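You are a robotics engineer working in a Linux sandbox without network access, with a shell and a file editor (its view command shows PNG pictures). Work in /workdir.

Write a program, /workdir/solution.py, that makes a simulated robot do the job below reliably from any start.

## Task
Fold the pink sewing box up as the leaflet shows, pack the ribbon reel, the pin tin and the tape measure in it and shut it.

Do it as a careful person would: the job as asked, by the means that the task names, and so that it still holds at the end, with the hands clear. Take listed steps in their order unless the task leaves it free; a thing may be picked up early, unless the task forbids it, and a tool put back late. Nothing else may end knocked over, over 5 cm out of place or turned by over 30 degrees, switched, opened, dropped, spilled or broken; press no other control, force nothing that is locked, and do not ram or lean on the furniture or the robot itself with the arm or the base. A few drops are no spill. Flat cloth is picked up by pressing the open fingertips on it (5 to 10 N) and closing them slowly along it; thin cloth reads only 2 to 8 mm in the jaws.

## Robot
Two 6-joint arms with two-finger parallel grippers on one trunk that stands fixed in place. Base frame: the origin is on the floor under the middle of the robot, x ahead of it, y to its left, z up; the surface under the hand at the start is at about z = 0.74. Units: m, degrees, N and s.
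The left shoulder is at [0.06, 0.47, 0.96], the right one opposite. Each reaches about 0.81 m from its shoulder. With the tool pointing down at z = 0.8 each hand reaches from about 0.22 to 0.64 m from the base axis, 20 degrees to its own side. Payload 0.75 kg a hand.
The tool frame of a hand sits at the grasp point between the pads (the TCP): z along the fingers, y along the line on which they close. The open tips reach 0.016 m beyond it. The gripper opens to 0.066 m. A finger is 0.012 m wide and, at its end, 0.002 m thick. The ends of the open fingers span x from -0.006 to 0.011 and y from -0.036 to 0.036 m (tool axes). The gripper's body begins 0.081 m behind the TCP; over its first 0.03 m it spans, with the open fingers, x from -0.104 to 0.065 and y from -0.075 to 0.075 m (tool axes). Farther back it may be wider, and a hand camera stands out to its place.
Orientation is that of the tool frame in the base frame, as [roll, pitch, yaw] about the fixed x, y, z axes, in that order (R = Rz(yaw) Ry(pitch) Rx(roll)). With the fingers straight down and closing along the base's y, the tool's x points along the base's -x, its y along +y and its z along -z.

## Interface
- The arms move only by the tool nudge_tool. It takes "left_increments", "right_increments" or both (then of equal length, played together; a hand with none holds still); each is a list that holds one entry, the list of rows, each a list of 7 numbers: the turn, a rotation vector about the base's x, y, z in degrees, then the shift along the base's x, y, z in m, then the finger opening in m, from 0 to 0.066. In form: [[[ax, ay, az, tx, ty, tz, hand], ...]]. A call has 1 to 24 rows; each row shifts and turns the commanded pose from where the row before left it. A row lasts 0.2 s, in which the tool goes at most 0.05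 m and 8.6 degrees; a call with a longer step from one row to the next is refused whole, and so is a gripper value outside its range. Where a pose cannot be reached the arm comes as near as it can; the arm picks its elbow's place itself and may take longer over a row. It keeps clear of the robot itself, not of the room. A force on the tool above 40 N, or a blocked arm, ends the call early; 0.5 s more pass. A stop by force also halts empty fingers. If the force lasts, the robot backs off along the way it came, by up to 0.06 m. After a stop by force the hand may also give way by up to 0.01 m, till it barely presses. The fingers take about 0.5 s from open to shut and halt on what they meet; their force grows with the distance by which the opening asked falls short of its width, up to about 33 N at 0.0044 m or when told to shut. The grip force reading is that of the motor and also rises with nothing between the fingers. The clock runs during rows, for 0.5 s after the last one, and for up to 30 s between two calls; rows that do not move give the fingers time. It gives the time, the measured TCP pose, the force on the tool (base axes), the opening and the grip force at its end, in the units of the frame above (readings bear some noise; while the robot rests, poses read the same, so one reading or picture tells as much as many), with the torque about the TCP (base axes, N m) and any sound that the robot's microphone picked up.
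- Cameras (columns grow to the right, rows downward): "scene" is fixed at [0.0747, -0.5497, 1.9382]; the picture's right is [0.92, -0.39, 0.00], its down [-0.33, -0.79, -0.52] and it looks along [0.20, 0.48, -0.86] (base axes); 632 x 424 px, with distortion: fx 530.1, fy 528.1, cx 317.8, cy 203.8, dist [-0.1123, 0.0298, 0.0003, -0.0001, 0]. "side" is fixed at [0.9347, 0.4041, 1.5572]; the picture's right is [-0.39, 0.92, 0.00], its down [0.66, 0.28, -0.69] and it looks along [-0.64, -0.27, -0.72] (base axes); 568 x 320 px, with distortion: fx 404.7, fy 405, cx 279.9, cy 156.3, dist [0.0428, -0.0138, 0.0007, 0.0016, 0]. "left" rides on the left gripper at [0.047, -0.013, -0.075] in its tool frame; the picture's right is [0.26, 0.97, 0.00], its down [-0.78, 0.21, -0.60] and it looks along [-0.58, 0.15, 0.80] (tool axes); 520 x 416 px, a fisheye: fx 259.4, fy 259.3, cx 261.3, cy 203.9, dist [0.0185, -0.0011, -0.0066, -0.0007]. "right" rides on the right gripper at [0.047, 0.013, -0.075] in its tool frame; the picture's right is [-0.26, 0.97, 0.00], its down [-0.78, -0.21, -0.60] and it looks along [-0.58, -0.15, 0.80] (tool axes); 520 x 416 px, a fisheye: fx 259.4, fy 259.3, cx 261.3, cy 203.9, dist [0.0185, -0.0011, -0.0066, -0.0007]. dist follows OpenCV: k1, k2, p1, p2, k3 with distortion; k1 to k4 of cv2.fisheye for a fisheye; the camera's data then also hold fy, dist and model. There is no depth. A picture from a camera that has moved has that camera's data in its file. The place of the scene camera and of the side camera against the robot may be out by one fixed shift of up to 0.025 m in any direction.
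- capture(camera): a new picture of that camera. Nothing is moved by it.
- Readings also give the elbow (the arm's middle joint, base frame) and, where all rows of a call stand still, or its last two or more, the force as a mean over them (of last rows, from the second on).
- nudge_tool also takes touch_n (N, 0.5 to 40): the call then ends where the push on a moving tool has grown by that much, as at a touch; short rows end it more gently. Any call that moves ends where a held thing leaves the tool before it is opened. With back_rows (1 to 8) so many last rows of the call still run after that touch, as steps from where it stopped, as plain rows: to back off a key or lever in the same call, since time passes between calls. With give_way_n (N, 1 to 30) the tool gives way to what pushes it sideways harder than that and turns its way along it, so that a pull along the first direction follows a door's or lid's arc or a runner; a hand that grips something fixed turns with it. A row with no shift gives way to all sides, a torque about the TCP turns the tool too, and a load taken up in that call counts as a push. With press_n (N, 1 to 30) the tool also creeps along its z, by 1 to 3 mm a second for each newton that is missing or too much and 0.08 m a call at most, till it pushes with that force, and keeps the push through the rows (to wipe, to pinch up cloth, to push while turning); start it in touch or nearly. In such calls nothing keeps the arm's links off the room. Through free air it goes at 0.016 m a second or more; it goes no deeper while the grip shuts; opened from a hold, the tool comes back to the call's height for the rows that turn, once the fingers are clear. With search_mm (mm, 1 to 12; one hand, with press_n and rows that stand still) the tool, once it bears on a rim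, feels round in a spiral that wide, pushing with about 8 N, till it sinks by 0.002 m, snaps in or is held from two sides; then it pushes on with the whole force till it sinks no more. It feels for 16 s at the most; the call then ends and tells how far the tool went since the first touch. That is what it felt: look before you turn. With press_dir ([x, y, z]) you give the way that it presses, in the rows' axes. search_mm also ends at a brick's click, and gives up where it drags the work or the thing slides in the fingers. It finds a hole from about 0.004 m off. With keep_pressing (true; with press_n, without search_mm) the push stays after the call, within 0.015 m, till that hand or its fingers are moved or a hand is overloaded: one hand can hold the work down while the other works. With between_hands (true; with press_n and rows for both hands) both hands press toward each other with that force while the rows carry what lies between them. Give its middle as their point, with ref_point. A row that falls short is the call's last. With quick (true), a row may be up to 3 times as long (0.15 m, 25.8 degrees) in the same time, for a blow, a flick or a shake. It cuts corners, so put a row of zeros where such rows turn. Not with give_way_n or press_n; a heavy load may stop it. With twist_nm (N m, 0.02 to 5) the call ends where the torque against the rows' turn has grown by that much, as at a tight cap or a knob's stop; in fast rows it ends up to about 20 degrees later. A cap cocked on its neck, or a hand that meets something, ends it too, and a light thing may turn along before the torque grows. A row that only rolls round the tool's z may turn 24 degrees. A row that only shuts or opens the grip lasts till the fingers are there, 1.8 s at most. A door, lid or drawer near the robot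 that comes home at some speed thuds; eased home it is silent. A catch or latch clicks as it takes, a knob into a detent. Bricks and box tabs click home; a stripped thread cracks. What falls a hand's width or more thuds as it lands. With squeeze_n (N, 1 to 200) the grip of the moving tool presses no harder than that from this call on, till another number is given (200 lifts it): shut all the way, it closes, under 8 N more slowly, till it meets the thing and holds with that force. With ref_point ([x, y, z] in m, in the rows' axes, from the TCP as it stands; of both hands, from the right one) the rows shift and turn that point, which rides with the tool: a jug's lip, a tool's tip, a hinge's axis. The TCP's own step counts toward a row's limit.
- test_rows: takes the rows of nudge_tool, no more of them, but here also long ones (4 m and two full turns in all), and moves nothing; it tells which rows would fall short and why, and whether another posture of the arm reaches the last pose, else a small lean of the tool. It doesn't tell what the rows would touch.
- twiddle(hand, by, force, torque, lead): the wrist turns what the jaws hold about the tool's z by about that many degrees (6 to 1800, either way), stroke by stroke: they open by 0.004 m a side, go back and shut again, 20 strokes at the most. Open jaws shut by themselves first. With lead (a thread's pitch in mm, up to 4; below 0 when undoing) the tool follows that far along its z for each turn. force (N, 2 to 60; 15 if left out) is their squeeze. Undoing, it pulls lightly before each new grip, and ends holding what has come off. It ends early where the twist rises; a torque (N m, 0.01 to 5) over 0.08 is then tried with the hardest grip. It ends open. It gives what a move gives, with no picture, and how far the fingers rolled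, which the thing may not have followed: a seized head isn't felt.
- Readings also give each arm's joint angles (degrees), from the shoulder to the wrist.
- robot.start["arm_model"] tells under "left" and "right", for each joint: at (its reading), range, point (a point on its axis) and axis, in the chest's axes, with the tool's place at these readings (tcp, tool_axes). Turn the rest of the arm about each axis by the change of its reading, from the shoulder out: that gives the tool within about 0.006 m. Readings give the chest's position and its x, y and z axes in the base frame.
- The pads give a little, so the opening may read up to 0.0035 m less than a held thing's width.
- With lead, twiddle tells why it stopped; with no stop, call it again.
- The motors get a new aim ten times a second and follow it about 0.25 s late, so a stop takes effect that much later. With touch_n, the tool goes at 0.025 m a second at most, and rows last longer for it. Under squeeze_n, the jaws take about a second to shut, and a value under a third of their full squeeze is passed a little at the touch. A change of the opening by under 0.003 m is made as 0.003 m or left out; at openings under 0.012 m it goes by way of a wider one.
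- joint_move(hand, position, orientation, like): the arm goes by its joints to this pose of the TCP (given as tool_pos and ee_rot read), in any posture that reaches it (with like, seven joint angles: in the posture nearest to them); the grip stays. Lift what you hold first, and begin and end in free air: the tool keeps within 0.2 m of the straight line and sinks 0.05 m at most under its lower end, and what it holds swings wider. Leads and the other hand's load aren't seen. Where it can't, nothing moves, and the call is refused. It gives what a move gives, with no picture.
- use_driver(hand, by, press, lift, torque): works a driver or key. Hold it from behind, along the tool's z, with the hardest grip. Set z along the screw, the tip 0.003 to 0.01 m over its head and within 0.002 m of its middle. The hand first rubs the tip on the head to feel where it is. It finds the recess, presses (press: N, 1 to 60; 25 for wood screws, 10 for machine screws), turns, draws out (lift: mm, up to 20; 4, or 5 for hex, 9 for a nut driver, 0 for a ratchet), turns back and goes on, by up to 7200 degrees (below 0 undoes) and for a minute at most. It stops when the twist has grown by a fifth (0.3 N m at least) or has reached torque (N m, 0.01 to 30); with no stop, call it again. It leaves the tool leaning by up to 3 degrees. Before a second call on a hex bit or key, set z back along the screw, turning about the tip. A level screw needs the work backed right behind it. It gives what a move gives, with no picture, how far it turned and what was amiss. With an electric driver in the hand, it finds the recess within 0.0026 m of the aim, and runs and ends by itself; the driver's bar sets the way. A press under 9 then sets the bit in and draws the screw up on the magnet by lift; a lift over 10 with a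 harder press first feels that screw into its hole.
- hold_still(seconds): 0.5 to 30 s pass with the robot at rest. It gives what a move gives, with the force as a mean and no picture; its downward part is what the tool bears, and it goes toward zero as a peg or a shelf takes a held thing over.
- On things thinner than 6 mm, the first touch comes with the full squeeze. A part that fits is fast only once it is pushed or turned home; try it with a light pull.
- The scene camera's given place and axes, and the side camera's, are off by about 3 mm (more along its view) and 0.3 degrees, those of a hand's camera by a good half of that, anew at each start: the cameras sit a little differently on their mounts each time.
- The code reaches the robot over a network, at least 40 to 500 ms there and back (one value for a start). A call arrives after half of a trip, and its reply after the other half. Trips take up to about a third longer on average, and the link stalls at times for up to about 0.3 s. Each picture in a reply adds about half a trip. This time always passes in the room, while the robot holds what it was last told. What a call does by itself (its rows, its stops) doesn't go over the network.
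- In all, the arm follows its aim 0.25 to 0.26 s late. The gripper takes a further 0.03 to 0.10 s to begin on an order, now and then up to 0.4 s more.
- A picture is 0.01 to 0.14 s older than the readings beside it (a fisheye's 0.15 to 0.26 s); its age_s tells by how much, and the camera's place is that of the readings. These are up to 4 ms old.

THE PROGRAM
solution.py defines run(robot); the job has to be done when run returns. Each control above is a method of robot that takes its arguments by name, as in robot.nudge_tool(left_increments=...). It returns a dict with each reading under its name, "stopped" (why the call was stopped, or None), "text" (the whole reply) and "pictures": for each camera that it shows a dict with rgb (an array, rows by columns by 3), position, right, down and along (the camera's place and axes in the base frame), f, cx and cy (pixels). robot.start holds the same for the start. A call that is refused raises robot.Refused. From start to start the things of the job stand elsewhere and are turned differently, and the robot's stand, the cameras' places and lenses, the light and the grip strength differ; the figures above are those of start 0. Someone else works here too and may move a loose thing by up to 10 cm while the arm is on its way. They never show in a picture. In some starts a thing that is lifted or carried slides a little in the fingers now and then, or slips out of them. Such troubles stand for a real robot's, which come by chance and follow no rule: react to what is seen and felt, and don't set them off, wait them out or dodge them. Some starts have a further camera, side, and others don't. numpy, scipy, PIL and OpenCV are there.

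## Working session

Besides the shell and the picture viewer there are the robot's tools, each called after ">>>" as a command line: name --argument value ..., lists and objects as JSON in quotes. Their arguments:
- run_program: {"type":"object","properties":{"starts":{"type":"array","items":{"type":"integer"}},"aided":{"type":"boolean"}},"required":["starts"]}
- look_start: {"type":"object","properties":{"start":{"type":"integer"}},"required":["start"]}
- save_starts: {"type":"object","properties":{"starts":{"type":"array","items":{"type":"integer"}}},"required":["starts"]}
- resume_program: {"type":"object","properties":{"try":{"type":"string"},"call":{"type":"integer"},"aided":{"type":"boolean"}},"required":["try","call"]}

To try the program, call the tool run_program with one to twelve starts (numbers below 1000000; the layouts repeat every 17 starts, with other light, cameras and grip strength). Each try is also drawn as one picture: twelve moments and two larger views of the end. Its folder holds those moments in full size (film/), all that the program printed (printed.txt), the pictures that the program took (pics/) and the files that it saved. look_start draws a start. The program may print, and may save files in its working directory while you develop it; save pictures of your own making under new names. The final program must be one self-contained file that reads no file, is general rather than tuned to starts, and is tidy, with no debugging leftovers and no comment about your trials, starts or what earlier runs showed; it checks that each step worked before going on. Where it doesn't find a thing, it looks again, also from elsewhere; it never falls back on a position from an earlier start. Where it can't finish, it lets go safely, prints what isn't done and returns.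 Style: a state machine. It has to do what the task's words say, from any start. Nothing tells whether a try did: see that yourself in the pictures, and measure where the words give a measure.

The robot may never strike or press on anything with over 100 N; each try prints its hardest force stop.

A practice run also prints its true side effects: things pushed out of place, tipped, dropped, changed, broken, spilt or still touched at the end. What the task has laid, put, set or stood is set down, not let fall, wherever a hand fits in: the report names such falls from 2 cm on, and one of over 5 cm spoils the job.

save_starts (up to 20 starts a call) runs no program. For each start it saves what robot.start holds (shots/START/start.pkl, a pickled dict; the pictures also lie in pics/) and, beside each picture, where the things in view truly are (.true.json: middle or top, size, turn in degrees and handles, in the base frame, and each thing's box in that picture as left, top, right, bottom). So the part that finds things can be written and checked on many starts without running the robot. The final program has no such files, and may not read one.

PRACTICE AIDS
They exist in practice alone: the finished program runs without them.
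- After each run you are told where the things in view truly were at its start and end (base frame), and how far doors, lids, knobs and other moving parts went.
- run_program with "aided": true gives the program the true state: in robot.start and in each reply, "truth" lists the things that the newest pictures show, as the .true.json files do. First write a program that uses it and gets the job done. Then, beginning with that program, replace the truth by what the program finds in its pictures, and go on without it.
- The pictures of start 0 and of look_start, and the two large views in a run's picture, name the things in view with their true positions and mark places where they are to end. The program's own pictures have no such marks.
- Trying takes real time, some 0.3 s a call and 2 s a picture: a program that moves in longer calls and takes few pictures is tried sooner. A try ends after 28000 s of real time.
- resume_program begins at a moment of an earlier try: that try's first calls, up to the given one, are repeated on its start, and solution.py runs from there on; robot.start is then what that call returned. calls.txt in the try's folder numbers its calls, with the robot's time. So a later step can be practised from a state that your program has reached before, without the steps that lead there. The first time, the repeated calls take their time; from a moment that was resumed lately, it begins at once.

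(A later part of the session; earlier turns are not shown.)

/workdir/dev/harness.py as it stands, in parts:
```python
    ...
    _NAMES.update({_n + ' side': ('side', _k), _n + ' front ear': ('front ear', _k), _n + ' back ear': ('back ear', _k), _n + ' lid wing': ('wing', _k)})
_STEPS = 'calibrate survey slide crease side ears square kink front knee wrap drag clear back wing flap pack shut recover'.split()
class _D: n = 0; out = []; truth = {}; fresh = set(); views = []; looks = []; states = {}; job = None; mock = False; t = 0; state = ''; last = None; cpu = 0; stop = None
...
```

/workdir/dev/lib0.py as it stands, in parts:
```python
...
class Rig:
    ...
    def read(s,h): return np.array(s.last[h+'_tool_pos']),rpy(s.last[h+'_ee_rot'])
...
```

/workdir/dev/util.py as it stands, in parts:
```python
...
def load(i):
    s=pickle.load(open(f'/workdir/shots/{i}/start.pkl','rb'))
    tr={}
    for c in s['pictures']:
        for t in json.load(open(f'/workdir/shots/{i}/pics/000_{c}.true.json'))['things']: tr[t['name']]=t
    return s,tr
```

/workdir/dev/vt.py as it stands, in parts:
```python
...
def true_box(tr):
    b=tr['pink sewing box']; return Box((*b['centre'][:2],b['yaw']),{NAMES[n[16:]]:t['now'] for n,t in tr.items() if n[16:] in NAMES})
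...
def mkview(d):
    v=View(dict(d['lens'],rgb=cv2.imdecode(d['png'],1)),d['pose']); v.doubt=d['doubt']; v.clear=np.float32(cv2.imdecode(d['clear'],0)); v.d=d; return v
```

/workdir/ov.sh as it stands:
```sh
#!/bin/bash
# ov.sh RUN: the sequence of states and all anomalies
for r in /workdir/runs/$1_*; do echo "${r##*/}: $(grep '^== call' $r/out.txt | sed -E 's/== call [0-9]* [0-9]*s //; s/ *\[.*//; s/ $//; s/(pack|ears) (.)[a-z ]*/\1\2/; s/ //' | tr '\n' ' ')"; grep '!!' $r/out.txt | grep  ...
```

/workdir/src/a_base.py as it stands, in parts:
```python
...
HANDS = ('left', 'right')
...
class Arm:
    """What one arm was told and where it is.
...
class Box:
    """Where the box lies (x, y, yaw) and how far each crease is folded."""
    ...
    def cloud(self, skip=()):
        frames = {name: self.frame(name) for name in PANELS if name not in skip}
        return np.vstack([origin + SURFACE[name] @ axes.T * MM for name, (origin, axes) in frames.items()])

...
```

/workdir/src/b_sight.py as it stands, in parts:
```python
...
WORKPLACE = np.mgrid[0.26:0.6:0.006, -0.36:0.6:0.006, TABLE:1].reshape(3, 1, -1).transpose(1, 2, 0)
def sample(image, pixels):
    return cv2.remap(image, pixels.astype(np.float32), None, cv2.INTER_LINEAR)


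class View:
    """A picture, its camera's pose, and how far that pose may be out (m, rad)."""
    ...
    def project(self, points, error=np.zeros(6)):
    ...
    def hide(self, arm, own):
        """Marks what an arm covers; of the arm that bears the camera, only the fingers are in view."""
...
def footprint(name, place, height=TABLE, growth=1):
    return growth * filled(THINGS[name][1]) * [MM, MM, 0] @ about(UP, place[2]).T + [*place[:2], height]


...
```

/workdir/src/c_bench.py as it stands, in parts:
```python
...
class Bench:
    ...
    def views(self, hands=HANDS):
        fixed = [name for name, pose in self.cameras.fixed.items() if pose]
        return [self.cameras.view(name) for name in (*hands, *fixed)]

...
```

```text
truly, at the end (base frame, m): pink sewing box middle [0.407, 0.123, 0.741], turned 13.0 degrees; pink sewing box inside top [0.406, 0.125, 0.743], turned 13.0 degrees; pink sewing box lid middle [0.405, 0.13, 0.792], turned to 91.8 degrees (shut 90.0, open 0.0); notions tray middle [0.436, -0.118, 0.744], turned -122.0 degrees; pink sewing box wall top middle [0.427, 0.032, 0.791], turned to 83.8 degrees (shut 90.0, open 0.0); pink sewing box left lid wing middle [0.32, 0.108, 0.773], turned to 87.8 degrees (shut 90.0, open 0.0); pink sewing box left side middle [0.317, 0.103, 0.766], turned to 89.4 degrees (shut 90.0, open 0.0); pink sewing box front wall middle [0.428, 0.029, 0.766], turned to 89.4 degrees (shut 90.0, open 0.0); pink sewing box lid flap middle [0.425, 0.04, 0.773], turned to 87.7 degrees (shut 90.0, open 0.0); pink sewing box inner wall middle [0.426, 0.036, 0.767], turned to 95.3 degrees (shut 90.0, open 0.0); pink sewing box left back ear middle [0.324, 0.201, 0.766], turned to 89.4 degrees (shut 90.0, open 0.0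); pink sewing box back wall middle [0.385, 0.219, 0.766], turned to 87.3 degrees (shut 90.0, open 0.0); pink sewing box right lid wing middle [0.492, 0.146, 0.773], turned to 87.8 degrees (shut 90.0, open 0.0); pink sewing box right side middle [0.496, 0.143, 0.766], turned to 89.7 degrees (shut 90.0, open 0.0)
truly, parts that move: pink sewing box left front ear turns from 90 (shut) to 0 (open) degrees: -0 at the start, -20 to 147.9 on the way, 89.6 at the end; pink sewing box left side turns from 90 (shut) to 0 (open) degrees: 0 at the start, 0 to 143.3 on the way, 89.4 at the end; pink sewing box front wall turns from 90 (shut) to 0 (open) degrees: -0 at the start, -0 to 90.7 on the way, 89.4 at the end; pink sewing box wall top turns from 90 (shut) to 0 (open) degrees: -0 at the start, -0 to 102.4 on the way, 83.8 at the end; pink sewing box inner wall turns from 90 (shut) to 0 (open) degrees: 0 at the start, -1.4 to 109.8 on the way, 95.3 at the end; pink sewing box left back ear turns from 90 (shut) to 0 (open) degrees: 0 at the start, -20 to 147.8 on the way, 89.4 at the end; pink sewing box right front ear turns from 90 (shut) to 0 (open) degrees: -0 at the start, -25.1 to 139.9 on the way, 89.6 at the end; pink sewing box back wall turns from 90 (shut) to 0 (open) degrees: -0 at the start, -2.3 to 90.5 on the way, 87.3 at the end
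wrap: the inner wall did not turn over
The box is folded, packed and shut.
```

```bash
cd /workdir && ./ov.sh 050 | sed 's/calibrate survey//; s/wing1 wing-1 flap/wwf/; s/slide/s/g; s/crease/c/g' | cut -c1-200; grep -n "def \|^[A-Z_]* = " src/b_sight.py
```

```text
050_start51:  drag s c-1 s c1 side1 s side-1 s s earsb earsf square1 kink kink front knee s wrap back wwf packr packp packt shut drag 
050_start53:  recover survey s s c-1 s c1 side1 s side-1 s s earsb earsf square1 kink front knee s s wrap recover wrap back wwf packr packp packt recover packt shut 
   !! FAULT survey not found: tray [1155, 1150]
   !! STOP 394 
   !! STOP 398 
   !! STOP 404 
   !! FAULT wrap stopped in row 1 (left hand)
   !! STOP 425 
   !! FAULT pack tape measure the tape measure is not in its place [1651]
   choose plan_carry<pack:1611 right [-89 32 -4 38 235] 2 things 
   choose plan_carry<pack:1618 right [-89 32 -4 38 235] 2 things 
050_start54:  s c-1 s c1 side1 s side-1 s earsb earsf square1 kink front knee s s wrap back wwf packr packp packt shut 
050_start55:  recover survey recover survey recover survey recover 
   !! FAULT survey not found: pin tin [1154, 1150]
   !! FAULT survey not found: pin tin [1154, 1150]
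   !! FAULT survey not found: pin tin [1154, 1150]
   !! FAULT survey not found: tray [1155, 1150]
050_start59:  s c-1 c1 side1 side-1 s s earsb earsf square1 kink front knee s s wrap back wwf packr packp packt shut 
050_start60:  s s c-1 c1 side1 side-1 s earsb earsf square1 square-1 kink front knee s s wrap recover s wrap earsb back wwf packr packp packt shut 
   choose ears:1313 right [0 45 -109 45] -1 reach 
   !! FAULT wrap the inner wall did not turn over [1443]
050_start61:  s s c-1 s c1 side1 s side-1 s earsb earsf square1 kink front knee s s wrap back wwf packr packp packt shut 
   !! STOP 363 
050_start62:  s s c-1 s s c1 side1 s side-1 s earsb earsf square1 square-1 kink front knee s s wrap back wwf packr packp packt shut 
   choose knee:1404 left [0 10 1] -1 reach 
   choose plan_carry<pack:1611 right [-147 28 -10 38 220] -0 reach 
   choose plan_carry<pack:1618 right [-147 28 -10 38 220] -0 reach 
050_start63:  s s c-1 s s c1 side1 s side-1 s earsb earsf square1 kink front knee s s wrap back wwf packr packp packt shut 
   choose ears:1313 right [0 50 -109 45] 0 shoulder 
   !! STOP 368 
050_start64:  s c-1 s c1 side1 s side-1 s s earsb earsf square1 kink kink kink kink front knee s s wrap back wwf packr packp packt shut 
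050_start65:  s s c-1 s c1 side1 s side-1 s s earsb earsb earsf square1 kink front knee s s wrap back wwf packr packp recover packp recover packp recover packp recover 
   !! STOP 387 
   !! STOP 389 
   !! FAULT pack pin tin the pin tin is not where it was [1614]
   !! FAULT pack pin tin the pin tin is not where it was [1614]
   !! FAULT pack pin tin the pin tin is not where it was [1614]
   !! FAULT pack pin tin the pin tin is not where it was [1614]
050_start67:  drag s s s c-1 s c1 side1 s side-1 s earsb earsf square1 kink front knee s s wrap recover s wrap earsb back wwf packr packp packt shut clear drag 
   choose ears:1313 right [0 50 -107 45] 2 reach 
   !! FAULT wrap the inner wall did not turn over [1443]
3:TABLE_TINT = np.array([0.07, -0.14])
4:WORKPLACE = np.mgrid[0.26:0.6:0.006, -0.36:0.6:0.006, TABLE:1].reshape(3, 1, -1).transpose(1, 2, 0)
7:def sample(image, pixels):
14:    def __init__(self, picture, pose=None, doubt=(0.015, 0.006)):
30:    def stated_pose(picture):
34:    def project(self, points, error=np.zeros(6)):
51:    def hide(self, arm, own):
66:    def from_above(self, image, middle, reach, cell, height):
72:    def card(self):
75:    def reel(self):
78:    def tin(self):
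81:    def tape(self):
84:    def tray(self):
89:def find_shape(score, outline, middle, cell, yaws, margin):
103:def disc(radius):
108:THINGS = {'ribbon reel': (View.reel, disc(28), [0], 0.016),
112:NOTIONS = {'ribbon reel': 0.052, 'pin tin': 0.044, 'tape measure': 0.05}  # their widths in the jaws
116:def footprint(name, place, height=TABLE, growth=1):
120:def find_thing(name, view, middle, reach):
131:def find_box(views, box, reach, swing):
153:def rims(name, spacing=8):
168:    def __init__(self):
177:    def seen_from(self, box, eye):
202:    def levers(self, box, points, free):
212:    def match(self, box, free, view, error, spread):
244:    def fit(self, views, guess, free, doubt):
271:    def __init__(self, box, errors, weight, in_view, found, moved_by):
283:    def __init__(self, rig):
289:    def hand_pose(self, hand, q, error):
293:    def view(self, name):
306:    def locate(self, view, blank):
313:    def sight(self, hand, blank):
324:        def misfit(values):
341:    def agree(self):
345:    def settle_fixed(self, blank):
```

```bash
cd /workdir && sed -n 1,150p src/b_sight.py; cat dev/fstat.py dev/tp.py
```

```text
# ---------------------------------------------------------------- pictures

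TABLE_TINT = np.array([0.07, -0.14])
WORKPLACE = np.mgrid[0.26:0.6:0.006, -0.36:0.6:0.006, TABLE:1].reshape(3, 1, -1).transpose(1, 2, 0)


def sample(image, pixels):
    return cv2.remap(image, pixels.astype(np.float32), None, cv2.INTER_LINEAR)


class View:
    """A picture, its camera's pose, and how far that pose may be out (m, rad)."""

    def __init__(self, picture, pose=None, doubt=(0.015, 0.006)):
        self.lens, self.doubt = picture, np.repeat(doubt, 3)
        self.origin, self.axes = pose or self.stated_pose(picture)
        colour = cv2.GaussianBlur(np.asarray(picture['rgb'], np.float32), (0, 0), 0.7) + 3
        tint, table = np.log(colour[..., ::2] / colour[..., 1:2]), TABLE_TINT
        self.light = colour.max(2)
        pixels = self.project(WORKPLACE)
        bright = sample(tint, pixels)[np.abs(sample(self.light, pixels) - 170) < 80]
        for reach in (0.16, 0.1, 0.07):
            table = np.median([table, *bright[np.linalg.norm(bright - table, axis=1) < reach]], axis=0)
        # Colours are logarithms of ratios to green, with the table top as white.
        self.red, self.blue = (tint[..., k] - np.float32(table[k]) for k in (0, 1))
        self.pink = self.red + self.blue
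        self.clear = (cv2.dilate(self.light, np.ones((5, 5))) > 40).astype(np.float32)

    @staticmethod
    def stated_pose(picture):
        left, _, right = np.linalg.svd(np.column_stack([picture[key] for key in ('right', 'down', 'along')]))
        return np.array(picture['position'], float), left @ right

    def project(self, points, error=np.zeros(6)):
        lens, k = self.lens, self.lens['dist']
        x, y, z = np.moveaxis((points - self.origin - error[:3]) @ rotation(error[3:]) @ self.axes, -1, 0)
        radius = np.hypot(x, y) + 1e-12
        angle = np.arctan2(radius, z)
        if lens['model'] == 'fisheye':
            scale = angle * np.polyval([*k[3::-1], 1], np.minimum(angle, 1.3) ** 2) / radius
            x, y = x * scale, y * scale
        else:
            scale = np.tan(np.minimum(angle, 1.3)) / radius
            x, y = x * scale, y * scale
            square = np.minimum(x * x + y * y, 1.2)
            scale = np.polyval([k[4], k[1], k[0], 1], square)
            x, y = (x * scale + 2 * k[2] * x * y + k[3] * (square + 2 * x * x),
                    y * scale + 2 * k[3] * x * y + k[2] * (square + 2 * y * y))
        return np.stack([lens['cx'] + lens['f'] * x, lens['cy'] + lens['fy'] * y], -1)

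    def hide(self, arm, own):
        """Marks what an arm covers; of the arm that bears the camera, only the fingers are in view."""
        place, tool = arm.pose()
        body, *fingers = np.split(hand_cloud(dict(p=place, R=tool, gap=arm.gap)), [len(BODY), -len(FINGER)])
        parts = [finger[k:k + 12] for finger in fingers for k in range(0, len(FINGER) - 6, 6)]
        if not own:
            shoulder, elbow, wrist = chain(arm.hand, arm.q + arm.offset)[3][1:4]
            joints = np.vstack([np.linspace(shoulder, elbow, 10), np.linspace(elbow, wrist, 10)])
            parts += [body] + [joint + cage(*[(-26, 26)] * 3) * MM for joint in joints]
        for part in parts:
            if ((part - self.origin) @ self.axes[:, 2]).mean() > 0:
                hull = cv2.convexHull(self.project(part).astype(np.int32))
                cv2.fillConvexPoly(self.clear, hull, 0)
                cv2.polylines(self.clear, [hull], True, 0, 5)

    def from_above(self, image, middle, reach, cell, height):
        """The image laid on a square of the level plane, zero where it is hidden; rows go along y."""
        ticks = np.arange(-round(reach / cell), round(reach / cell) + 1) * cell
        x, y = np.meshgrid(middle[0] + ticks, middle[1] + ticks)
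        return sample(np.float32(image) * self.clear, self.project(np.stack([x, y, np.full_like(x, height)], -1)))

    def card(self):
        return np.where((self.pink > 0.22) & (self.blue > 0) & (self.red > 0), 1.0, -1.0) * (self.light > 50)

    def reel(self):
        return np.clip((-self.pink - 0.25) / 0.12, -1, 1) - 2 * (self.red > -0.08) * (self.pink < -0.25)

    def tin(self):
        return np.clip((np.minimum(self.blue - self.red, 2 * self.blue) - 0.55) / 0.15, -1, 1)

    def tape(self):
        return np.clip(np.minimum(self.red - 0.11, 0.01 - self.blue) / 0.08, -1, 1)

    def tray(self):
        grey = np.clip((self.blue - self.red - 0.14) / 0.06, -1, 1)
        return np.maximum.reduce([grey, self.reel(), self.tape()])


def find_shape(score, outline, middle, cell, yaws, margin):
    """Where an outline (mm) best covers a map's positive cells: (share of a full match, x, y, yaw)."""
    outline, ring = np.array(outline) * MM / cell, int(margin * MM / cell)
    half, best = int(np.linalg.norm(outline, axis=1).max()) + ring + 2, (-np.inf,)
    for yaw in yaws:
        shape = np.zeros((2 * half + 1,) * 2, np.uint8)
        cv2.fillPoly(shape, [np.int32(np.round(16 * (outline @ about(UP, yaw)[:2, :2].T + half)))], 1, shift=4)
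        kernel = np.float32(2.0 * shape - cv2.dilate(shape, cv2.getStructuringElement(2, (2 * ring + 1,) * 2)))
        match = cv2.filter2D(np.float32(score), -1, kernel, borderType=cv2.BORDER_CONSTANT) / np.abs(kernel).sum()
        peak = np.array(cv2.minMaxLoc(cv2.GaussianBlur(match, (0, 0), 0.004 / cell))[3])
        best = max(best, (float(match.max()), *(peak - len(score) // 2) * cell + middle[:2], yaw))
    return best


def disc(radius):
    return [radius * heading(angle)[:2] for angle in range(0, 360, 15)]


# name: its colour, its outline, the turns in which it looks different, the height at which it is seen
THINGS = {'ribbon reel': (View.reel, disc(28), [0], 0.016),
          'pin tin': (View.tin, mirrored([(36, -24), (36, 24)]), range(0, 180, 3), 0.013),
          'tape measure': (View.tape, disc(27), [0], 0.013),
          'tray': (View.tray, mirrored([(65, -130), (65, 130)]), range(0, 180, 3), 0.007)}
NOTIONS = {'ribbon reel': 0.052, 'pin tin': 0.044, 'tape measure': 0.05}  # their widths in the jaws
TRAY_FLOOR, TRAY_RIM, NOTION_HEIGHT = 0.004, 0.009, 0.019


def footprint(name, place, height=TABLE, growth=1):
    return growth * filled(THINGS[name][1]) * [MM, MM, 0] @ about(UP, place[2]).T + [*place[:2], height]


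def find_thing(name, view, middle, reach):
    """Its (x, y, yaw); None unless the view shows it well and nearly whole."""
    colour, outline, yaws, height = THINGS[name]
    size, image, place = np.linalg.norm(outline, axis=1).max() * MM, colour(view), middle
    for span, cell in ((reach + size + 0.02, max(0.004, size / 20)), (size + 0.03, max(0.001, size / 60))):
        score = view.from_above(image, place, span, cell, TABLE + height)
        match, *place = find_shape(score, outline, np.array(place), cell, yaws, max(12, 170 * size))
    shown = sample(view.clear, view.project(footprint(name, place, TABLE + height, 1 + 0.01 / size))[None]).mean()
    return np.array(place) if match > 0.55 and shown > 0.8 else None


def find_box(views, box, reach, swing):
    """A coarse search round the box's place for where it covers the pink: (share of a full match, box)."""
    middles = np.array([box.on(name, *SURFACE[name].mean(0)) for name in PANELS])
    solid = box.local(box.cloud()[::12]) * MM
    grid = np.mgrid[-0.2:0.2:0.02, -0.26:0.43:0.02, 0:1].reshape(3, -1).T
    apart = cKDTree(solid[:, :2]).query(grid[:, :2])[0] - (middles[:, 2].max() - TABLE) / 2
    points = np.vstack([solid, grid[(apart > 0.015) & (apart < 0.05)]])
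    signs = np.where(np.arange(len(points)) < len(solid), 1, -1)
    maps, place = [np.float32(view.card()) * view.clear for view in views], box.place
    for cell, notch in ((0.03, 10), (0.008, 2.5), (0.003, 1)):
        ticks = np.arange(-round(reach / cell), round(reach / cell) + 1) * cell
        spots = np.array([(place[0] + x, place[1] + y, TABLE) for x in ticks for y in ticks])
        best = (-np.inf,)
        for yaw in place[2] + np.arange(-round(swing / notch), round(swing / notch) + 1) * notch:
            world = spots[:, None] + points @ about(UP, yaw).T
            votes = np.clip(sum(sample(image, view.project(world)) for image, view in zip(maps, views)), -1, 1)
            match = votes @ signs / len(signs)
            best = max(best, (match.max(), *spots[match.argmax(), :2], yaw))
        place, reach, swing = best[1:], cell, notch
    return best[0], box.moved(place)
exec(open('dev/vt.py').read())
import re
rows={}
for run in sorted(glob.glob('runs/04[2-9]_*')+glob.glob('runs/05*_*')):
    try: txt=open(run+'/out.txt').read()
    except: continue
    L=pickle.load(open(run+'/views.pkl','rb')); V=L['views'] if isinstance(L,dict) else L[0]
    for name,n in re.findall(r'find (\S+ \S+) v(\d+)',txt):
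        d=V[int(n)]; v=mkview(d); t=d['truth'][name]; c=np.array([*t['centre'][:2],t['yaw']])
        h=TABLE+THINGS[name][3]
        ins=v.project(footprint(name,c,TABLE+.02,.7))[None]; out=v.project(np.array([[*c[:2],TABLE+.004]+.042*heading(a) for a in range(0,360,10)]))[None]
        inbox=c[1]>-0.08
        r=find_thing(name,v,c+[.01,.01,0],.03)
        rows.setdefault((name,inbox),[]).append([np.median(sample(v.red,ins)),np.median(sample(v.blue,ins)),np.median(sample(v.red,out)),np.median(sample(v.blue,out)),np.nan if r is None else 1e3*length((r-c)[:2]),globals().get('LAST',0)])
np.set_printoptions(precision=2)
for k,r in rows.items():
    r=np.array(r,float); print(k,len(r),'miss',np.isnan(r[:,4]).sum()); print(np.nanpercentile(r,[0,10,50,90,100],axis=0).T.round(2).tolist())
import pickle,cv2,numpy as np,sys
ims=[]
for a in sys.argv[1:]:
    r,vs=a.split(':'); d=pickle.load(open(f'runs/{r}/views.pkl','rb')); V=d['views'] if isinstance(d,dict) else d[0]
    for v in vs.split(','):
        im=cv2.imdecode(V[int(v)]['png'],1)[...,::-1].copy(); cv2.putText(im,f'{r} v{v}',(5,15),0,.5,(255,255,255)); ims.append(cv2.resize(im,(520,416)))
while len(ims)%3: ims.append(ims[0]*0)
cv2.imwrite('v/a.png',np.vstack([np.hstack(ims[i:i+3]) for i in range(0,len(ims),3)]))
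```

```bash
cd /workdir && grep "find " runs/050_start55/out.txt | head -12 | cut -c1-110; grep "find tray" runs/050_start53/out.txt | cut -c1-110; grep "find tape" runs/050_start53/out.txt | cut -c1-110;  grep "find pin" runs/050_start65/out.txt | head -5| cut -c1-110; cat dev/vt.py | head -30
```

```text
  find ribbon reel v16 [ 438. -242.    0.] truth (array([ 433., -242.,  753.]), -54.0, 0)
  find pin tin v16 None truth (array([ 373., -303.,  753.]), -40.0, 0)
  find tape measure v16 [ 318. -366.    0.] truth (array([ 316., -365.,  753.]), -34.0, 0)
  find pin tin v17 None truth (array([ 373., -303.,  753.]), -40.0, 0)
  find pin tin v18 None truth (array([ 373., -303.,  753.]), -40.0, 0)
  find pin tin v19 None truth (array([ 373., -303.,  753.]), -40.0, 0)
  find ribbon reel v24 [ 438. -240.    0.] truth (array([ 433., -242.,  753.]), -54.0, 0)
  find pin tin v24 None truth (array([ 373., -303.,  753.]), -40.0, 0)
  find tape measure v24 [ 317. -365.    0.] truth (array([ 316., -365.,  753.]), -34.0, 0)
  find pin tin v25 None truth (array([ 373., -303.,  753.]), -40.0, 0)
  find pin tin v26 None truth (array([ 373., -303.,  753.]), -40.0, 0)
  find pin tin v27 None truth (array([ 373., -303.,  753.]), -40.0, 0)
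  find tray v17 None truth (array([ 431., -271.,  744.]), -101.0, 0)
  find tray v18 None truth (array([ 431., -271.,  744.]), -101.0, 0)
  find tray v19 None truth (array([ 431., -271.,  744.]), -101.0, 0)
  find tray v20 None truth (array([ 431., -271.,  744.]), -101.0, 0)
  find tray v26 [ 430.2 -275.    78. ] truth (array([ 431., -271.,  744.]), -101.0, 0)
  find tape measure v16 [ 349. -259.    0.] truth (array([ 347., -258.,  753.]), -91.0, 0)
  find tape measure v25 [ 349. -259.    0.] truth (array([ 347., -258.,  753.]), -91.0, 0)
  find tape measure v183 [ 350. -258.    0.] truth (array([ 347., -258.,  753.]), -91.0, 0)
  find tape measure v184 [ 348. -260.    0.] truth (array([ 347., -258.,  753.]), -91.0, 0)
  find tape measure v185 None truth (array([379., 108., 752.]), -14.0, 0)
  find tape measure v190 [380.5 107.    0. ] truth (array([379., 108., 752.]), -14.0, 0)
  find tape measure v191 [380.5 109.    0. ] truth (array([379., 108., 752.]), -14.0, 0)
  find tape measure v192 [389.8 102.1   0. ] truth (array([386.,  99., 752.]), -36.0, 0)
  find pin tin v16 [ 397. -178.  108.] truth (array([ 393., -173.,  753.]), 108.0, 0)
  find pin tin v171 [ 402. -182.  111.] truth (array([ 396., -176.,  753.]), 110.0, 0)
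  find pin tin v172 None truth (array([ 396., -176.,  753.]), 110.0, 0)
  find pin tin v177 [ 402. -182.  111.] truth (array([ 396., -176.,  753.]), 110.0, 0)
  find pin tin v178 None truth (array([ 396., -176.,  753.]), 110.0, 0)
import pickle,glob,time,sys,numpy as np,cv2
np.set_printoptions(precision=1,suppress=True,linewidth=220)
exec(open('/workdir/src/a_base.py').read()+open('/workdir/src/b_sight.py').read())
NAMES={'front wall':'front','wall top':'top','inner wall':'inner','back wall':'back','lid':'lid','lid flap':'flap'}
for k,n in ((-1,'left'),(1,'right')): NAMES.update({n+' side':('side',k),n+' front ear':('front ear',k),n+' back ear':('back ear',k),n+' lid wing':('wing',k)})
def short(n): return n[:2] if isinstance(n,str) else n[0][0]+'-+'[n[1]>0]
def true_box(tr):
    b=tr['pink sewing box']; return Box((*b['centre'][:2],b['yaw']),{NAMES[n[16:]]:t['now'] for n,t in tr.items() if n[16:] in NAMES})
OL=Outline()
def draw(view,box,err=np.zeros(6),k=2,size=(560,440),text=''):
    im=(255*(view.lens['rgb']/255.)**0.8*(0.5+0.5*view.clear[...,None])).astype(np.uint8)
    pts=OL.seen_from(box,view.origin)[0]; seen,J,miss=OL.match(box,{},view,err,np.zeros(9)); px=view.project(pts,err)[seen]
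    if view.lens['model']=='fisheye': k=size[0]/520; c=np.array([260,size[1]/k/2])
    else: c=view.project(box.at(0,70,20))
    M=np.array([[k,0,size[0]/2-k*c[0]],[0,k,size[1]/2-k*c[1]]]); im=cv2.warpAffine(im,M,size,flags=cv2.INTER_CUBIC)
    for p,m in zip(px,miss): cv2.circle(im,tuple(np.round(16*(M@[*p,1])).astype(int).tolist()),20,(0,255,0) if abs(m)<2 else (255,0,0),-1,cv2.LINE_AA,4)
    cv2.putText(im,text,(4,size[1]-8),0,0.5,(255,255,0),1); return im
def sheet(ims,n=3):
    ims=list(ims)
    while len(ims)%n: ims.append(ims[0]*0)
    cv2.imwrite('/workdir/v/a.png',np.vstack([np.hstack(ims[i:i+n]) for i in range(0,len(ims),n)])[...,::-1])
def runlog(run): return pickle.load(open(sorted(glob.glob('/workdir/runs/'+run))[-1]+'/views.pkl','rb'))
def mkview(d):
    v=View(dict(d['lens'],rgb=cv2.imdecode(d['png'],1)),d['pose']); v.doubt=d['doubt']; v.clear=np.float32(cv2.imdecode(d['clear'],0)); v.d=d; return v
```

```bash
cd /workdir && python3 dev/tp.py 050_start55:16,17 050_start53:17,185 050_start65:171,172
```

```text
(no output)
```

View /workdir/v/a.png

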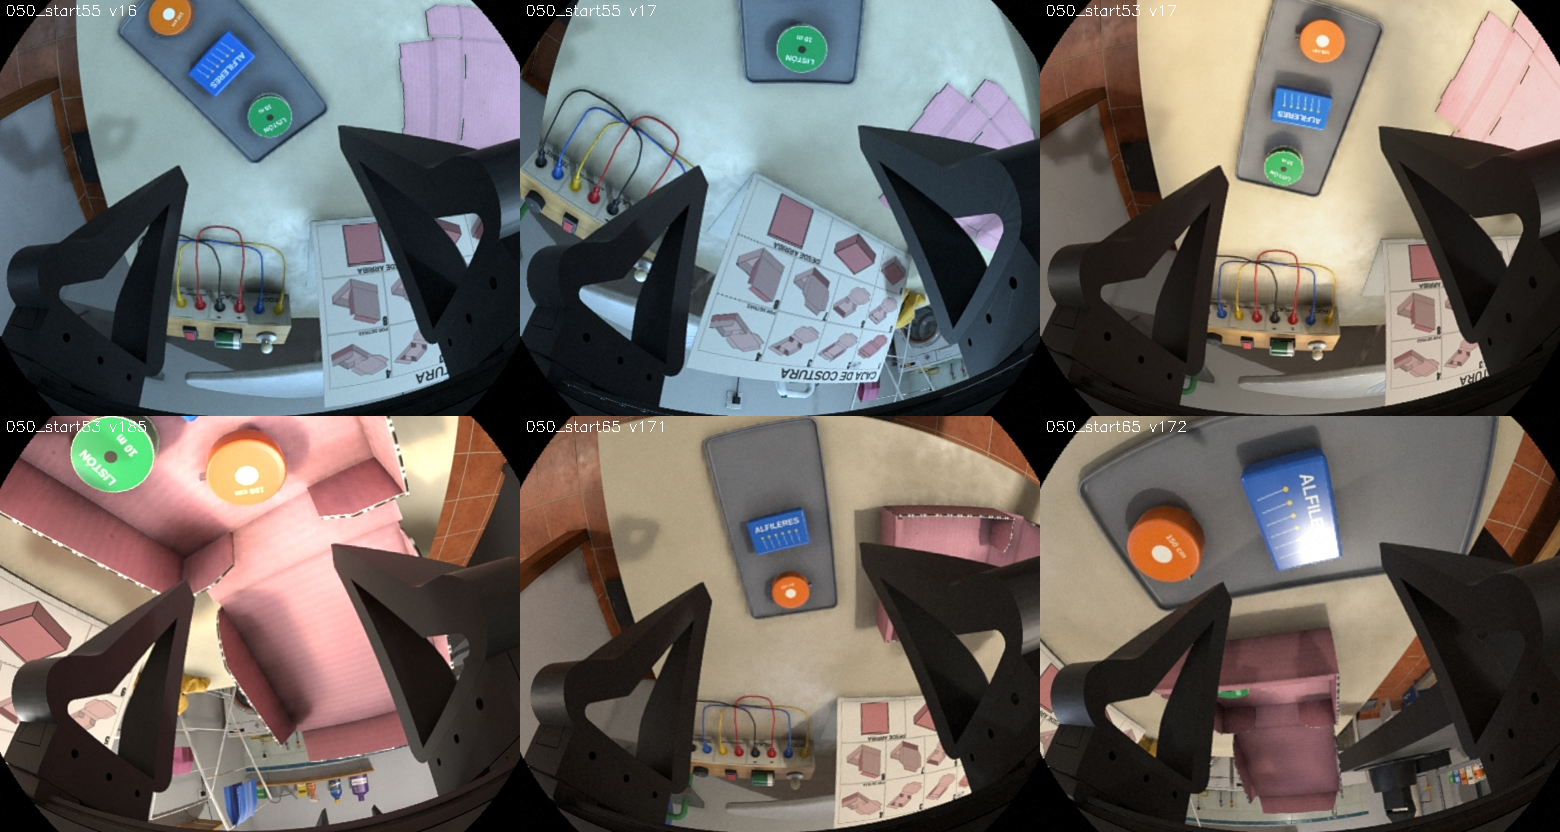

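>>> save_starts --starts '[200,201,202,203,204,205,206,207,208,209,210,211,212,213,214,215,216,217,218,219]'

```text
shots/200: start.pkl, pics/000_scene.true.json, pics/000_right.true.json, pics/000_left.true.json, pics/000_side.true.json
shots/201: start.pkl, pics/000_scene.true.json, pics/000_right.true.json, pics/000_left.true.json, pics/000_side.true.json
shots/202: start.pkl, pics/000_scene.true.json, pics/000_right.true.json, pics/000_left.true.json, pics/000_side.true.json
shots/203: start.pkl, pics/000_scene.true.json, pics/000_right.true.json, pics/000_left.true.json, pics/000_side.true.json
shots/204: start.pkl, pics/000_scene.true.json, pics/000_right.true.json, pics/000_left.true.json, pics/000_side.true.json
shots/205: start.pkl, pics/000_scene.true.json, pics/000_right.true.json, pics/000_left.true.json, pics/000_side.true.json
shots/206: start.pkl, pics/000_scene.true.json, pics/000_right.true.json, pics/000_left.true.json, pics/000_side.true.json
shots/207: start.pkl, pics/000_scene.true.json, pics/000_right.true.json, pics/000_left.true.json, pics/000_side.true.json
shots/208: start.pkl, pics/000_scene.true.json, pics/000_right.true.json, pics/000_left.true.json, pics/000_side.true.json
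shots/209: start.pkl, pics/000_scene.true.json, pics/000_right.true.json, pics/000_left.true.json, pics/000_side.true.json
shots/210: start.pkl, pics/000_scene.true.json, pics/000_right.true.json, pics/000_left.true.json, pics/000_side.true.json
shots/211: start.pkl, pics/000_scene.true.json, pics/000_right.true.json, pics/000_left.true.json, pics/000_side.true.json
shots/212: start.pkl, pics/000_scene.true.json, pics/000_right.true.json, pics/000_left.true.json, pics/000_side.true.json
shots/213: start.pkl, pics/000_scene.true.json, pics/000_right.true.json, pics/000_left.true.json, pics/000_side.true.json
shots/214: start.pkl, pics/000_scene.true.json, pics/000_right.true.json, pics/000_left.true.json, pics/000_side.true.json
shots/215: start.pkl, pics/000_scene.true.json, pics/000_right.true.json, pics/000_left.true.json, pics/000_side.true.json
shots/216: start.pkl, pics/000_scene.true.json, pics/000_right.true.json, pics/000_left.true.json, pics/000_side.true.json
shots/217: start.pkl, pics/000_scene.true.json, pics/000_right.true.json, pics/000_left.true.json, pics/000_side.true.json
shots/218: start.pkl, pics/000_scene.true.json, pics/000_right.true.json, pics/000_left.true.json, pics/000_side.true.json
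shots/219: start.pkl, pics/000_scene.true.json, pics/000_right.true.json, pics/000_left.true.json, pics/000_side.true.json
```

```bash
cd /workdir && sed -n 280,312p src/b_sight.py; sed -n 212,243p src/b_sight.py; ls shots | tr '\n' ' '; ls shots/102 shots/102/pics; grep -n "def view" -A12 dev/harness.py | head -5; grep -n "View" dev/harness.py dev/mock*.py
```

```text
    PRIOR = np.array([*np.radians([0.4, 0.8, 0.8, 2, 2, 3]), *[0.0017] * 3, *[0.003] * 3])

    def __init__(self, rig):
        self.rig, self.outline = rig, Outline()
        self.fixed = {name: None for name in rig.robot.start['pictures'] if name not in HANDS}
        self.errors = {hand: np.zeros(12) for hand in HANDS}
        self.mounts, self.sightings, self.discord = {}, [], 0

    def hand_pose(self, hand, q, error):
        tcp, tool = chain(hand, q + error[:6])[:2]
        return tcp + tool @ (self.mounts[hand][0] + error[6:9]), tool @ rotation(error[9:]) @ self.mounts[hand][1]

    def view(self, name):
        picture = self.rig.robot.capture(camera=name)['pictures'][name]
        if name in HANDS:
            q = self.rig.arms[name].q
            (tcp, tool), (origin, axes) = chain(name, q)[:2], View.stated_pose(picture)
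            self.mounts[name] = (tool.T @ (origin - tcp), tool.T @ axes)
            view = View(picture, self.hand_pose(name, q, self.errors[name]), (0.002, 0.006))
        else:
            view = View(picture, self.fixed[name], (0.002, 0.0005)) if self.fixed[name] else View(picture)
        for hand, arm in self.rig.arms.items():
            view.hide(arm, hand == name)
        return view

    def locate(self, view, blank):
        """Where the camera is, judged by the blank alone, and how well that is known; None if it isn't."""
        fit = self.outline.fit([view], blank, {}, (1e-6, 1e-6, 1e-4))
        if fit.found < 35 or fit.share < 0.4:
            return None
        return view.origin + fit.errors[:3], rotation(fit.errors[3:]) @ view.axes, fit.weight

    def match(self, box, free, view, error, spread):
        """For the edges in view: their numbers, how their pixels move with the unknowns, and their misses."""
        points, along, outward, seen, backed = self.seen_from(box, view.origin + error[:3])
        pixels = view.project(points, error)
        seen = np.flatnonzero(seen & (sample(view.clear, pixels[None])[0] > 0.5))
        if len(seen) == 0:
            return seen, np.zeros((0, len(spread))), np.zeros(0)
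        levers, points, pixels = self.levers(box, points, free)[seen], points[seen], pixels[seen]
        slope = np.stack([view.project(points + 1e-4 * axis, error) - pixels for axis in np.eye(3)], 2) / 1e-4
        across = np.einsum('nij,nj->ni', slope, along[seen])[:, ::-1] * [1, -1]
        across /= np.linalg.norm(across, axis=1)[:, None] + 1e-9
        across *= np.sign(np.einsum('ni,nij,nj->n', across, slope, outward[seen]))[:, None]
        gain = np.einsum('ni,nij->nj', across, slope)
        jacobian = np.c_[np.einsum('nkj,nj->nk', levers, gain), -gain, np.cross(gain, points - view.origin)]
        window = np.minimum(np.sqrt(jacobian ** 2 @ spread ** 2 + 1.5), 25)[:, None]
        reach = int(2.5 * window.max()) + 4
        steps = np.arange(-2 * reach, 2 * reach + 1) / 2
        lines = pixels[:, None] + steps[:, None] * across[:, None]
        pink, light, clear = (sample(image, lines) for image in (view.pink, view.light, view.clear))
        inner, outer, steps = pink[:, :-10], pink[:, 10:], steps[5:-5]
        fade = pink[:, 3:-7] - pink[:, 7:-3]
        shade = np.abs(np.log((light[:, 3:-7] + 1) / (light[:, 7:-3] + 1)))
        edge = np.where(backed[seen, None], np.maximum(fade, 0.6 * shade * (np.abs(fade) < 0.1) * (outer > 0.2)),
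                        fade * (outer < 0.2))
        edge *= (inner > 0.22) * (light[:, :-10] > 45) * clear[:, :-10] * clear[:, 10:]
        peak = (edge > 0.06) & (edge >= np.roll(edge, 1, 1)) & (edge >= np.roll(edge, -1, 1))
        merit = peak * np.minimum(edge, 0.2) * np.exp(-0.5 * (steps / window) ** 2)
        top, rows = merit.argmax(1), np.arange(len(seen))
        weight = np.maximum(edge - 0.6 * edge[rows, top][:, None], 0) * (np.abs(steps - steps[top][:, None]) < 2)
        miss = weight @ steps / (weight.sum(1) + 1e-9)
        return seen, jacobian, np.where(merit[rows, top] > 0.005, miss, np.inf)

0 1 10 102 103 104 105 106 107 108 109 11 110 111 112 113 114 115 116 117 118 119 12 120 121 13 14 15 16 2 200 201 202 203 204 205 206 207 208 209 210 211 212 213 214 215 216 217 218 219 3 4 5 6 7 8 9 shots/102:
pics
start.pkl

shots/102/pics:
000_left.json
000_left.png
000_left.true.json
000_right.json
000_right.png
000_right.true.json
000_scene.json
000_scene.png
000_scene.true.json
000_side.json
000_side.png
000_side.true.json
```

>>> save_starts --starts '[220,221,222,223,224,225,226,227,228,229,230,231,232,233,234,235,236,237,238,239]'

```text
shots/220: start.pkl, pics/000_scene.true.json, pics/000_right.true.json, pics/000_left.true.json, pics/000_side.true.json
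shots/221: start.pkl, pics/000_scene.true.json, pics/000_right.true.json, pics/000_left.true.json, pics/000_side.true.json
shots/222: start.pkl, pics/000_scene.true.json, pics/000_right.true.json, pics/000_left.true.json, pics/000_side.true.json
shots/223: start.pkl, pics/000_scene.true.json, pics/000_right.true.json, pics/000_left.true.json, pics/000_side.true.json
shots/224: start.pkl, pics/000_scene.true.json, pics/000_right.true.json, pics/000_left.true.json, pics/000_side.true.json
shots/225: start.pkl, pics/000_scene.true.json, pics/000_right.true.json, pics/000_left.true.json, pics/000_side.true.json
shots/226: start.pkl, pics/000_scene.true.json, pics/000_right.true.json, pics/000_left.true.json, pics/000_side.true.json
shots/227: start.pkl, pics/000_scene.true.json, pics/000_right.true.json, pics/000_left.true.json, pics/000_side.true.json
shots/228: start.pkl, pics/000_scene.true.json, pics/000_right.true.json, pics/000_left.true.json, pics/000_side.true.json
shots/229: start.pkl, pics/000_scene.true.json, pics/000_right.true.json, pics/000_left.true.json, pics/000_side.true.json
shots/230: start.pkl, pics/000_scene.true.json, pics/000_right.true.json, pics/000_left.true.json, pics/000_side.true.json
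shots/231: start.pkl, pics/000_scene.true.json, pics/000_right.true.json, pics/000_left.true.json, pics/000_side.true.json
shots/232: start.pkl, pics/000_scene.true.json, pics/000_right.true.json, pics/000_left.true.json, pics/000_side.true.json
shots/233: start.pkl, pics/000_scene.true.json, pics/000_right.true.json, pics/000_left.true.json, pics/000_side.true.json
shots/234: start.pkl, pics/000_scene.true.json, pics/000_right.true.json, pics/000_left.true.json, pics/000_side.true.json
shots/235: start.pkl, pics/000_scene.true.json, pics/000_right.true.json, pics/000_left.true.json, pics/000_side.true.json
shots/236: start.pkl, pics/000_scene.true.json, pics/000_right.true.json, pics/000_left.true.json, pics/000_side.true.json
shots/237: start.pkl, pics/000_scene.true.json, pics/000_right.true.json, pics/000_left.true.json, pics/000_side.true.json
shots/238: start.pkl, pics/000_scene.true.json, pics/000_right.true.json, pics/000_left.true.json, pics/000_side.true.json
shots/239: start.pkl, pics/000_scene.true.json, pics/000_right.true.json, pics/000_left.true.json, pics/000_side.true.json
```

>>> save_starts --starts '[240,241,242,243,244,245,246,247,248,249,250,251,252,253,254,255,53,55,60,65]'

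```text
shots/240: start.pkl, pics/000_scene.true.json, pics/000_right.true.json, pics/000_left.true.json, pics/000_side.true.json
shots/241: start.pkl, pics/000_scene.true.json, pics/000_right.true.json, pics/000_left.true.json, pics/000_side.true.json
shots/242: start.pkl, pics/000_scene.true.json, pics/000_right.true.json, pics/000_left.true.json, pics/000_side.true.json
shots/243: start.pkl, pics/000_scene.true.json, pics/000_right.true.json, pics/000_left.true.json, pics/000_side.true.json
shots/244: start.pkl, pics/000_scene.true.json, pics/000_right.true.json, pics/000_left.true.json, pics/000_side.true.json
shots/245: start.pkl, pics/000_scene.true.json, pics/000_right.true.json, pics/000_left.true.json, pics/000_side.true.json
shots/246: start.pkl, pics/000_scene.true.json, pics/000_right.true.json, pics/000_left.true.json, pics/000_side.true.json
shots/247: start.pkl, pics/000_scene.true.json, pics/000_right.true.json, pics/000_left.true.json, pics/000_side.true.json
shots/248: start.pkl, pics/000_scene.true.json, pics/000_right.true.json, pics/000_left.true.json, pics/000_side.true.json
shots/249: start.pkl, pics/000_scene.true.json, pics/000_right.true.json, pics/000_left.true.json, pics/000_side.true.json
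shots/250: start.pkl, pics/000_scene.true.json, pics/000_right.true.json, pics/000_left.true.json, pics/000_side.true.json
shots/251: start.pkl, pics/000_scene.true.json, pics/000_right.true.json, pics/000_left.true.json, pics/000_side.true.json
shots/252: start.pkl, pics/000_scene.true.json, pics/000_right.true.json, pics/000_left.true.json, pics/000_side.true.json
shots/253: start.pkl, pics/000_scene.true.json, pics/000_right.true.json, pics/000_left.true.json, pics/000_side.true.json
shots/254: start.pkl, pics/000_scene.true.json, pics/000_right.true.json, pics/000_left.true.json, pics/000_side.true.json
shots/255: start.pkl, pics/000_scene.true.json, pics/000_right.true.json, pics/000_left.true.json, pics/000_side.true.json
shots/53: start.pkl, pics/000_scene.true.json, pics/000_right.true.json, pics/000_left.true.json, pics/000_side.true.json
shots/55: start.pkl, pics/000_scene.true.json, pics/000_right.true.json, pics/000_left.true.json, pics/000_side.true.json
shots/60: start.pkl, pics/000_scene.true.json, pics/000_right.true.json, pics/000_left.true.json, pics/000_side.true.json
shots/65: start.pkl, pics/000_scene.true.json, pics/000_right.true.json, pics/000_left.true.json, pics/000_side.true.json
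```

```bash
cd /workdir && head -c 500 shots/200/pics/000_scene.true.json; echo; cat > dev/wb.py <<'EOF'
exec(open('dev/vt.py').read())
import json,os
def truth_of(s):
    T={}
    for f in glob.glob(f'shots/{s}/pics/*.true.json'):
        j=json.load(open(f)); j=j if isinstance(j,list) else j.get('things',j)
        for t in j: T[t['name']]=t
    return T
def starts():
    for s in sorted(map(int,os.listdir('shots'))):
        st=pickle.load(open(f'shots/{s}/start.pkl','rb')); yield s,st,truth_of(s)
def true_tint(v,box,tray):
    P=WORKPLACE[0]; keep=cKDTree(np.vstack([box.cloud()[:,:2],footprint('tray',tray)[:,:2]])).query(P[:,:2])[0]>0.04
    px=v.project(P[keep])[None]; c=cv2.GaussianBlur(np.asarray(v.lens['rgb'],np.float32),(0,0),0.7)+3
    ok=(sample(v.clear,px)[0]>.9); L=sample(v.light,px)[0]; t=sample(np.log(c[...,::2]/c[...,1:2]),px)[0]
    good=ok&(L>60)&(L<250)
    return (np.median(t[good],0) if good.sum()>30 else np.full(2,np.nan)),np.median(L[ok]) if ok.any() else np.nan,(np.median(sample(v.red,px)[0][good]),np.median(sample(v.blue,px)[0][good])) if good.sum()>30 else (np.nan,)*2
EOF
python3 - <<'EOF'
exec(open('dev/wb.py').read())
np.set_printoptions(precision=2)
R={}
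for s,st,T in starts():
    if 'notions tray' not in T or 'pink sewing box' not in T: print('no',s); continue
    b=T['pink sewing box']; t=T['notions tray']; box=Box((*b['centre'][:2],b['yaw'])); tray=(*t['centre'][:2],t['yaw'])
    for n,p in st['pictures'].items():
        v=View(p)
        for h in HANDS: v.hide(Arm(h,st),h==n)
        tt,L,res=true_tint(v,box,tray); R.setdefault(n,[]).append([s,*tt,L,*res])
for n,r in R.items():
    r=np.array(r); print(n,len(r)); print(np.nanpercentile(r[:,1:],[0,5,50,95,100],axis=0).T.round(2).tolist()); print([(int(x[0]),*x[1:].round(2).tolist()) for x in r if np.hypot(x[4],x[5])>0.04])
EOF
```

```text
{"time_s": 0.0, "things": [{"name": "pink sewing box", "centre": [0.35, 0.156, 0.741], "size": [0.183, 0.193, 0.003], "yaw": 28.0, "tilt": 0, "foot_top_z": [0.74, 0.743], "box": [293, 203, 373, 273]}, {"name": "ribbon reel", "centre": [0.476, -0.2, 0.753], "size": [0.052, 0.052, 0.019], "yaw": -51.0, "tilt": 0, "foot_top_z": [0.744, 0.763], "box": [305, 136, 320, 150]}, {"name": "pink sewing box inside", "top": [0.349, 0.158, 0.743], "size": [0.156, 0.156], "yaw": 28.0}, {"name": "pin tin", "cen
no 228
no 248
scene 95
[[-0.0, 0.02, 0.07, 0.14, 0.35], [-0.25, -0.21, -0.15, -0.1, -0.08], [119.89, 149.65, 194.17, 243.9, 257.78], [-0.02, -0.01, -0.0, 0.0, 0.27], [-0.15, -0.01, -0.0, 0.01, 0.01]]
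[(6, 0.17, -0.19, 122.94, 0.14, -0.07), (210, 0.35, -0.23, 145.77, 0.27, -0.04), (244, 0.3, -0.13, 154.38, 0.19, -0.02), (246, 0.23, -0.25, 255.83, 0.05, -0.15)]
right 95
[[-0.16, 0.0, 0.07, 0.12, 0.15], [-0.24, -0.21, -0.15, -0.09, 0.02], [94.06, 142.44, 180.27, 226.26, 256.99], [-0.33, -0.01, -0.0, 0.01, 0.03], [-0.05, -0.02, -0.0, 0.02, 0.14]]
[(6, 0.08, -0.16, 173.67, 0.02, -0.05), (55, -0.16, 0.02, 176.76, -0.33, 0.14), (247, 0.06, -0.1, 194.14, -0.02, 0.05), (249, 0.11, -0.15, 256.98, 0.03, -0.04)]
left 95
[[-0.0, 0.01, 0.07, 0.23, 0.5], [-0.33, -0.22, -0.16, -0.09, -0.07], [138.19, 163.57, 205.37, 246.68, 256.94], [-0.03, -0.01, -0.0, 0.09, 0.42], [-0.2, -0.04, -0.0, 0.01, 0.02]]
[(6, 0.31, -0.19, 138.19, 0.24, -0.06), (108, 0.32, -0.19, 173.23, 0.26, -0.04), (210, 0.33, -0.21, 185.14, 0.29, -0.06), (222, 0.11, -0.2, 182.43, 0.03, -0.03), (227, 0.41, -0.21, 153.56, 0.34, -0.1), (244, 0.5, -0.33, 146.33, 0.42, -0.2)]
side 95
[[-0.01, 0.02, 0.08, 0.13, 0.28], [-0.23, -0.21, -0.16, -0.1, -0.07], [127.88, 142.91, 196.35, 250.93, 257.32], [-0.01, -0.01, -0.0, 0.02, 0.22], [-0.09, -0.01, -0.0, 0.0, 0.0]]
[(6, 0.11, -0.15, 130.45, 0.05, -0.03), (108, 0.19, -0.23, 133.29, 0.11, -0.09), (116, 0.08, -0.19, 215.39, 0.03, -0.06), (244, 0.28, -0.13, 144.82, 0.22, -0.03)]
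```

```bash
cd /workdir && python3 - <<'EOF'
exec(open('dev/wb.py').read())
np.set_printoptions(precision=2)
for run in sorted(glob.glob('runs/04[349]_*')+glob.glob('runs/050_*')):
    try: L=pickle.load(open(run+'/views.pkl','rb'))
    except: continue
    V=L['views'] if isinstance(L,dict) else L[0]
    R={}
    for i,d in enumerate(V):
        if d['lens']['model']!='fisheye' or (i%3 and i>20): continue
        T=d['truth']
        if 'notions tray' not in T: continue
        v=mkview(d); t=T['notions tray']
        tt,Lg,res=true_tint(v,true_box(T),(*t['centre'][:2],t['yaw']))
        R.setdefault(d.get('name',d.get('camera')),[]).append([*tt,Lg,*res])
    print(run[5:],end=' ')
    for n,r in R.items():
        r=np.array(r); print(n and n[0],np.nanmedian(r[:,:2],0),(np.nanpercentile(r[:,:2],80,0)-np.nanpercentile(r[:,:2],20,0)),int(np.nanmedian(r[:,2])),'bad%d/%d'%((np.hypot(r[:,3],r[:,4])>.06).sum(),len(r)),end=' | ')
    print()
EOF
```

```text
043_start0 None [ 0.11 -0.18] [0.01 0.01] 186 bad3/40 | 
043_start10 None [ 0.11 -0.13] [0.1  0.08] 172 bad7/34 | 
043_start11 None [ 0.04 -0.08] [0.03 0.02] 174 bad3/25 | 
043_start12 None [ 0.1  -0.19] [0.02 0.03] 199 bad4/35 | 
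043_start6 None [ 0.09 -0.16] [0.2  0.09] 177 bad7/17 | 
043_start8 None [ 0.08 -0.18] [0.02 0.01] 202 bad3/34 | 
044_start35 None [ 0.1  -0.17] [0.01 0.01] 201 bad4/25 | 
044_start36 None [ 0.08 -0.11] [0.03 0.07] 173 bad5/34 | 
044_start37 None [ 0.05 -0.11] [0.01 0.01] 232 bad4/39 | 
044_start38 None [ 0.1  -0.17] [0.01 0.02] 187 bad4/33 | 
044_start39 None [ 0.11 -0.17] [0.02 0.03] 221 bad5/33 | 
044_start40 None [ 0.1  -0.16] [0.3  0.03] 169 bad12/45 | 
044_start43 None [ 0.1  -0.15] [0.01 0.03] 208 bad3/35 | 
044_start45 None [ 0.07 -0.16] [0.05 0.05] 208 bad6/38 | 
044_start47 None [ 0.12 -0.17] [0.03 0.03] 201 bad4/42 | 
044_start48 None [ 0.09 -0.21] [0.03 0.02] 188 bad4/37 | 
044_start49 None [ 0.09 -0.15] [0.04 0.03] 184 bad5/34 | 
044_start50 None [ 0.13 -0.16] [0.03 0.03] 207 bad4/37 | 
049_start35 None [ 0.1  -0.17] [0.01 0.01] 194 bad4/32 | 
049_start38 None [ 0.1  -0.17] [0.01 0.03] 196 bad4/43 | 
049_start39 None [ 0.11 -0.17] [0.02 0.02] 214 bad4/38 | 
049_start40 None [ 0.1  -0.16] [0.3  0.04] 166 bad9/42 | 
049_start41 None [ 0.1  -0.14] [0.05 0.03] 205 bad6/37 | 
049_start47 None [ 0.11 -0.17] [0.02 0.04] 203 bad6/39 | 
049_start49 None [ 0.09 -0.15] [0.04 0.03] 187 bad5/39 | 
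049_start50 None [ 0.13 -0.16] [0.03 0.04] 205 bad5/45 | 
050_start51 None [ 0.14 -0.2 ] [0.02 0.02] 201 bad5/40 | 
050_start53 None [ 0.07 -0.15] [0.07 0.04] 208 bad6/43 | 
050_start54 None [ 0.1  -0.15] [0.03 0.04] 178 bad3/36 | 
050_start55 None [-0.16  0.01] [0.24 0.15] 188 bad15/22 | 
050_start59 None [ 0.06 -0.11] [0.04 0.02] 185 bad2/34 | 
050_start60 None [ 0.07 -0.1 ] [0.03 0.01] 172 bad5/40 | 
050_start61 None [ 0.06 -0.12] [0.02 0.01] 187 bad6/37 | 
050_start62 None [ 0.05 -0.12] [0.1  0.05] 174 bad14/38 | 
050_start63 None [ 0.12 -0.15] [0.08 0.04] 230 bad2/37 | 
050_start64 None [ 0.09 -0.17] [0.02 0.03] 172 bad7/40 | 
050_start65 None [ 0.09 -0.18] [0.01 0.01] 171 bad6/43 | 
050_start67 None [ 0.08 -0.13] [0.01 0.04] 189 bad3/43 | 
```

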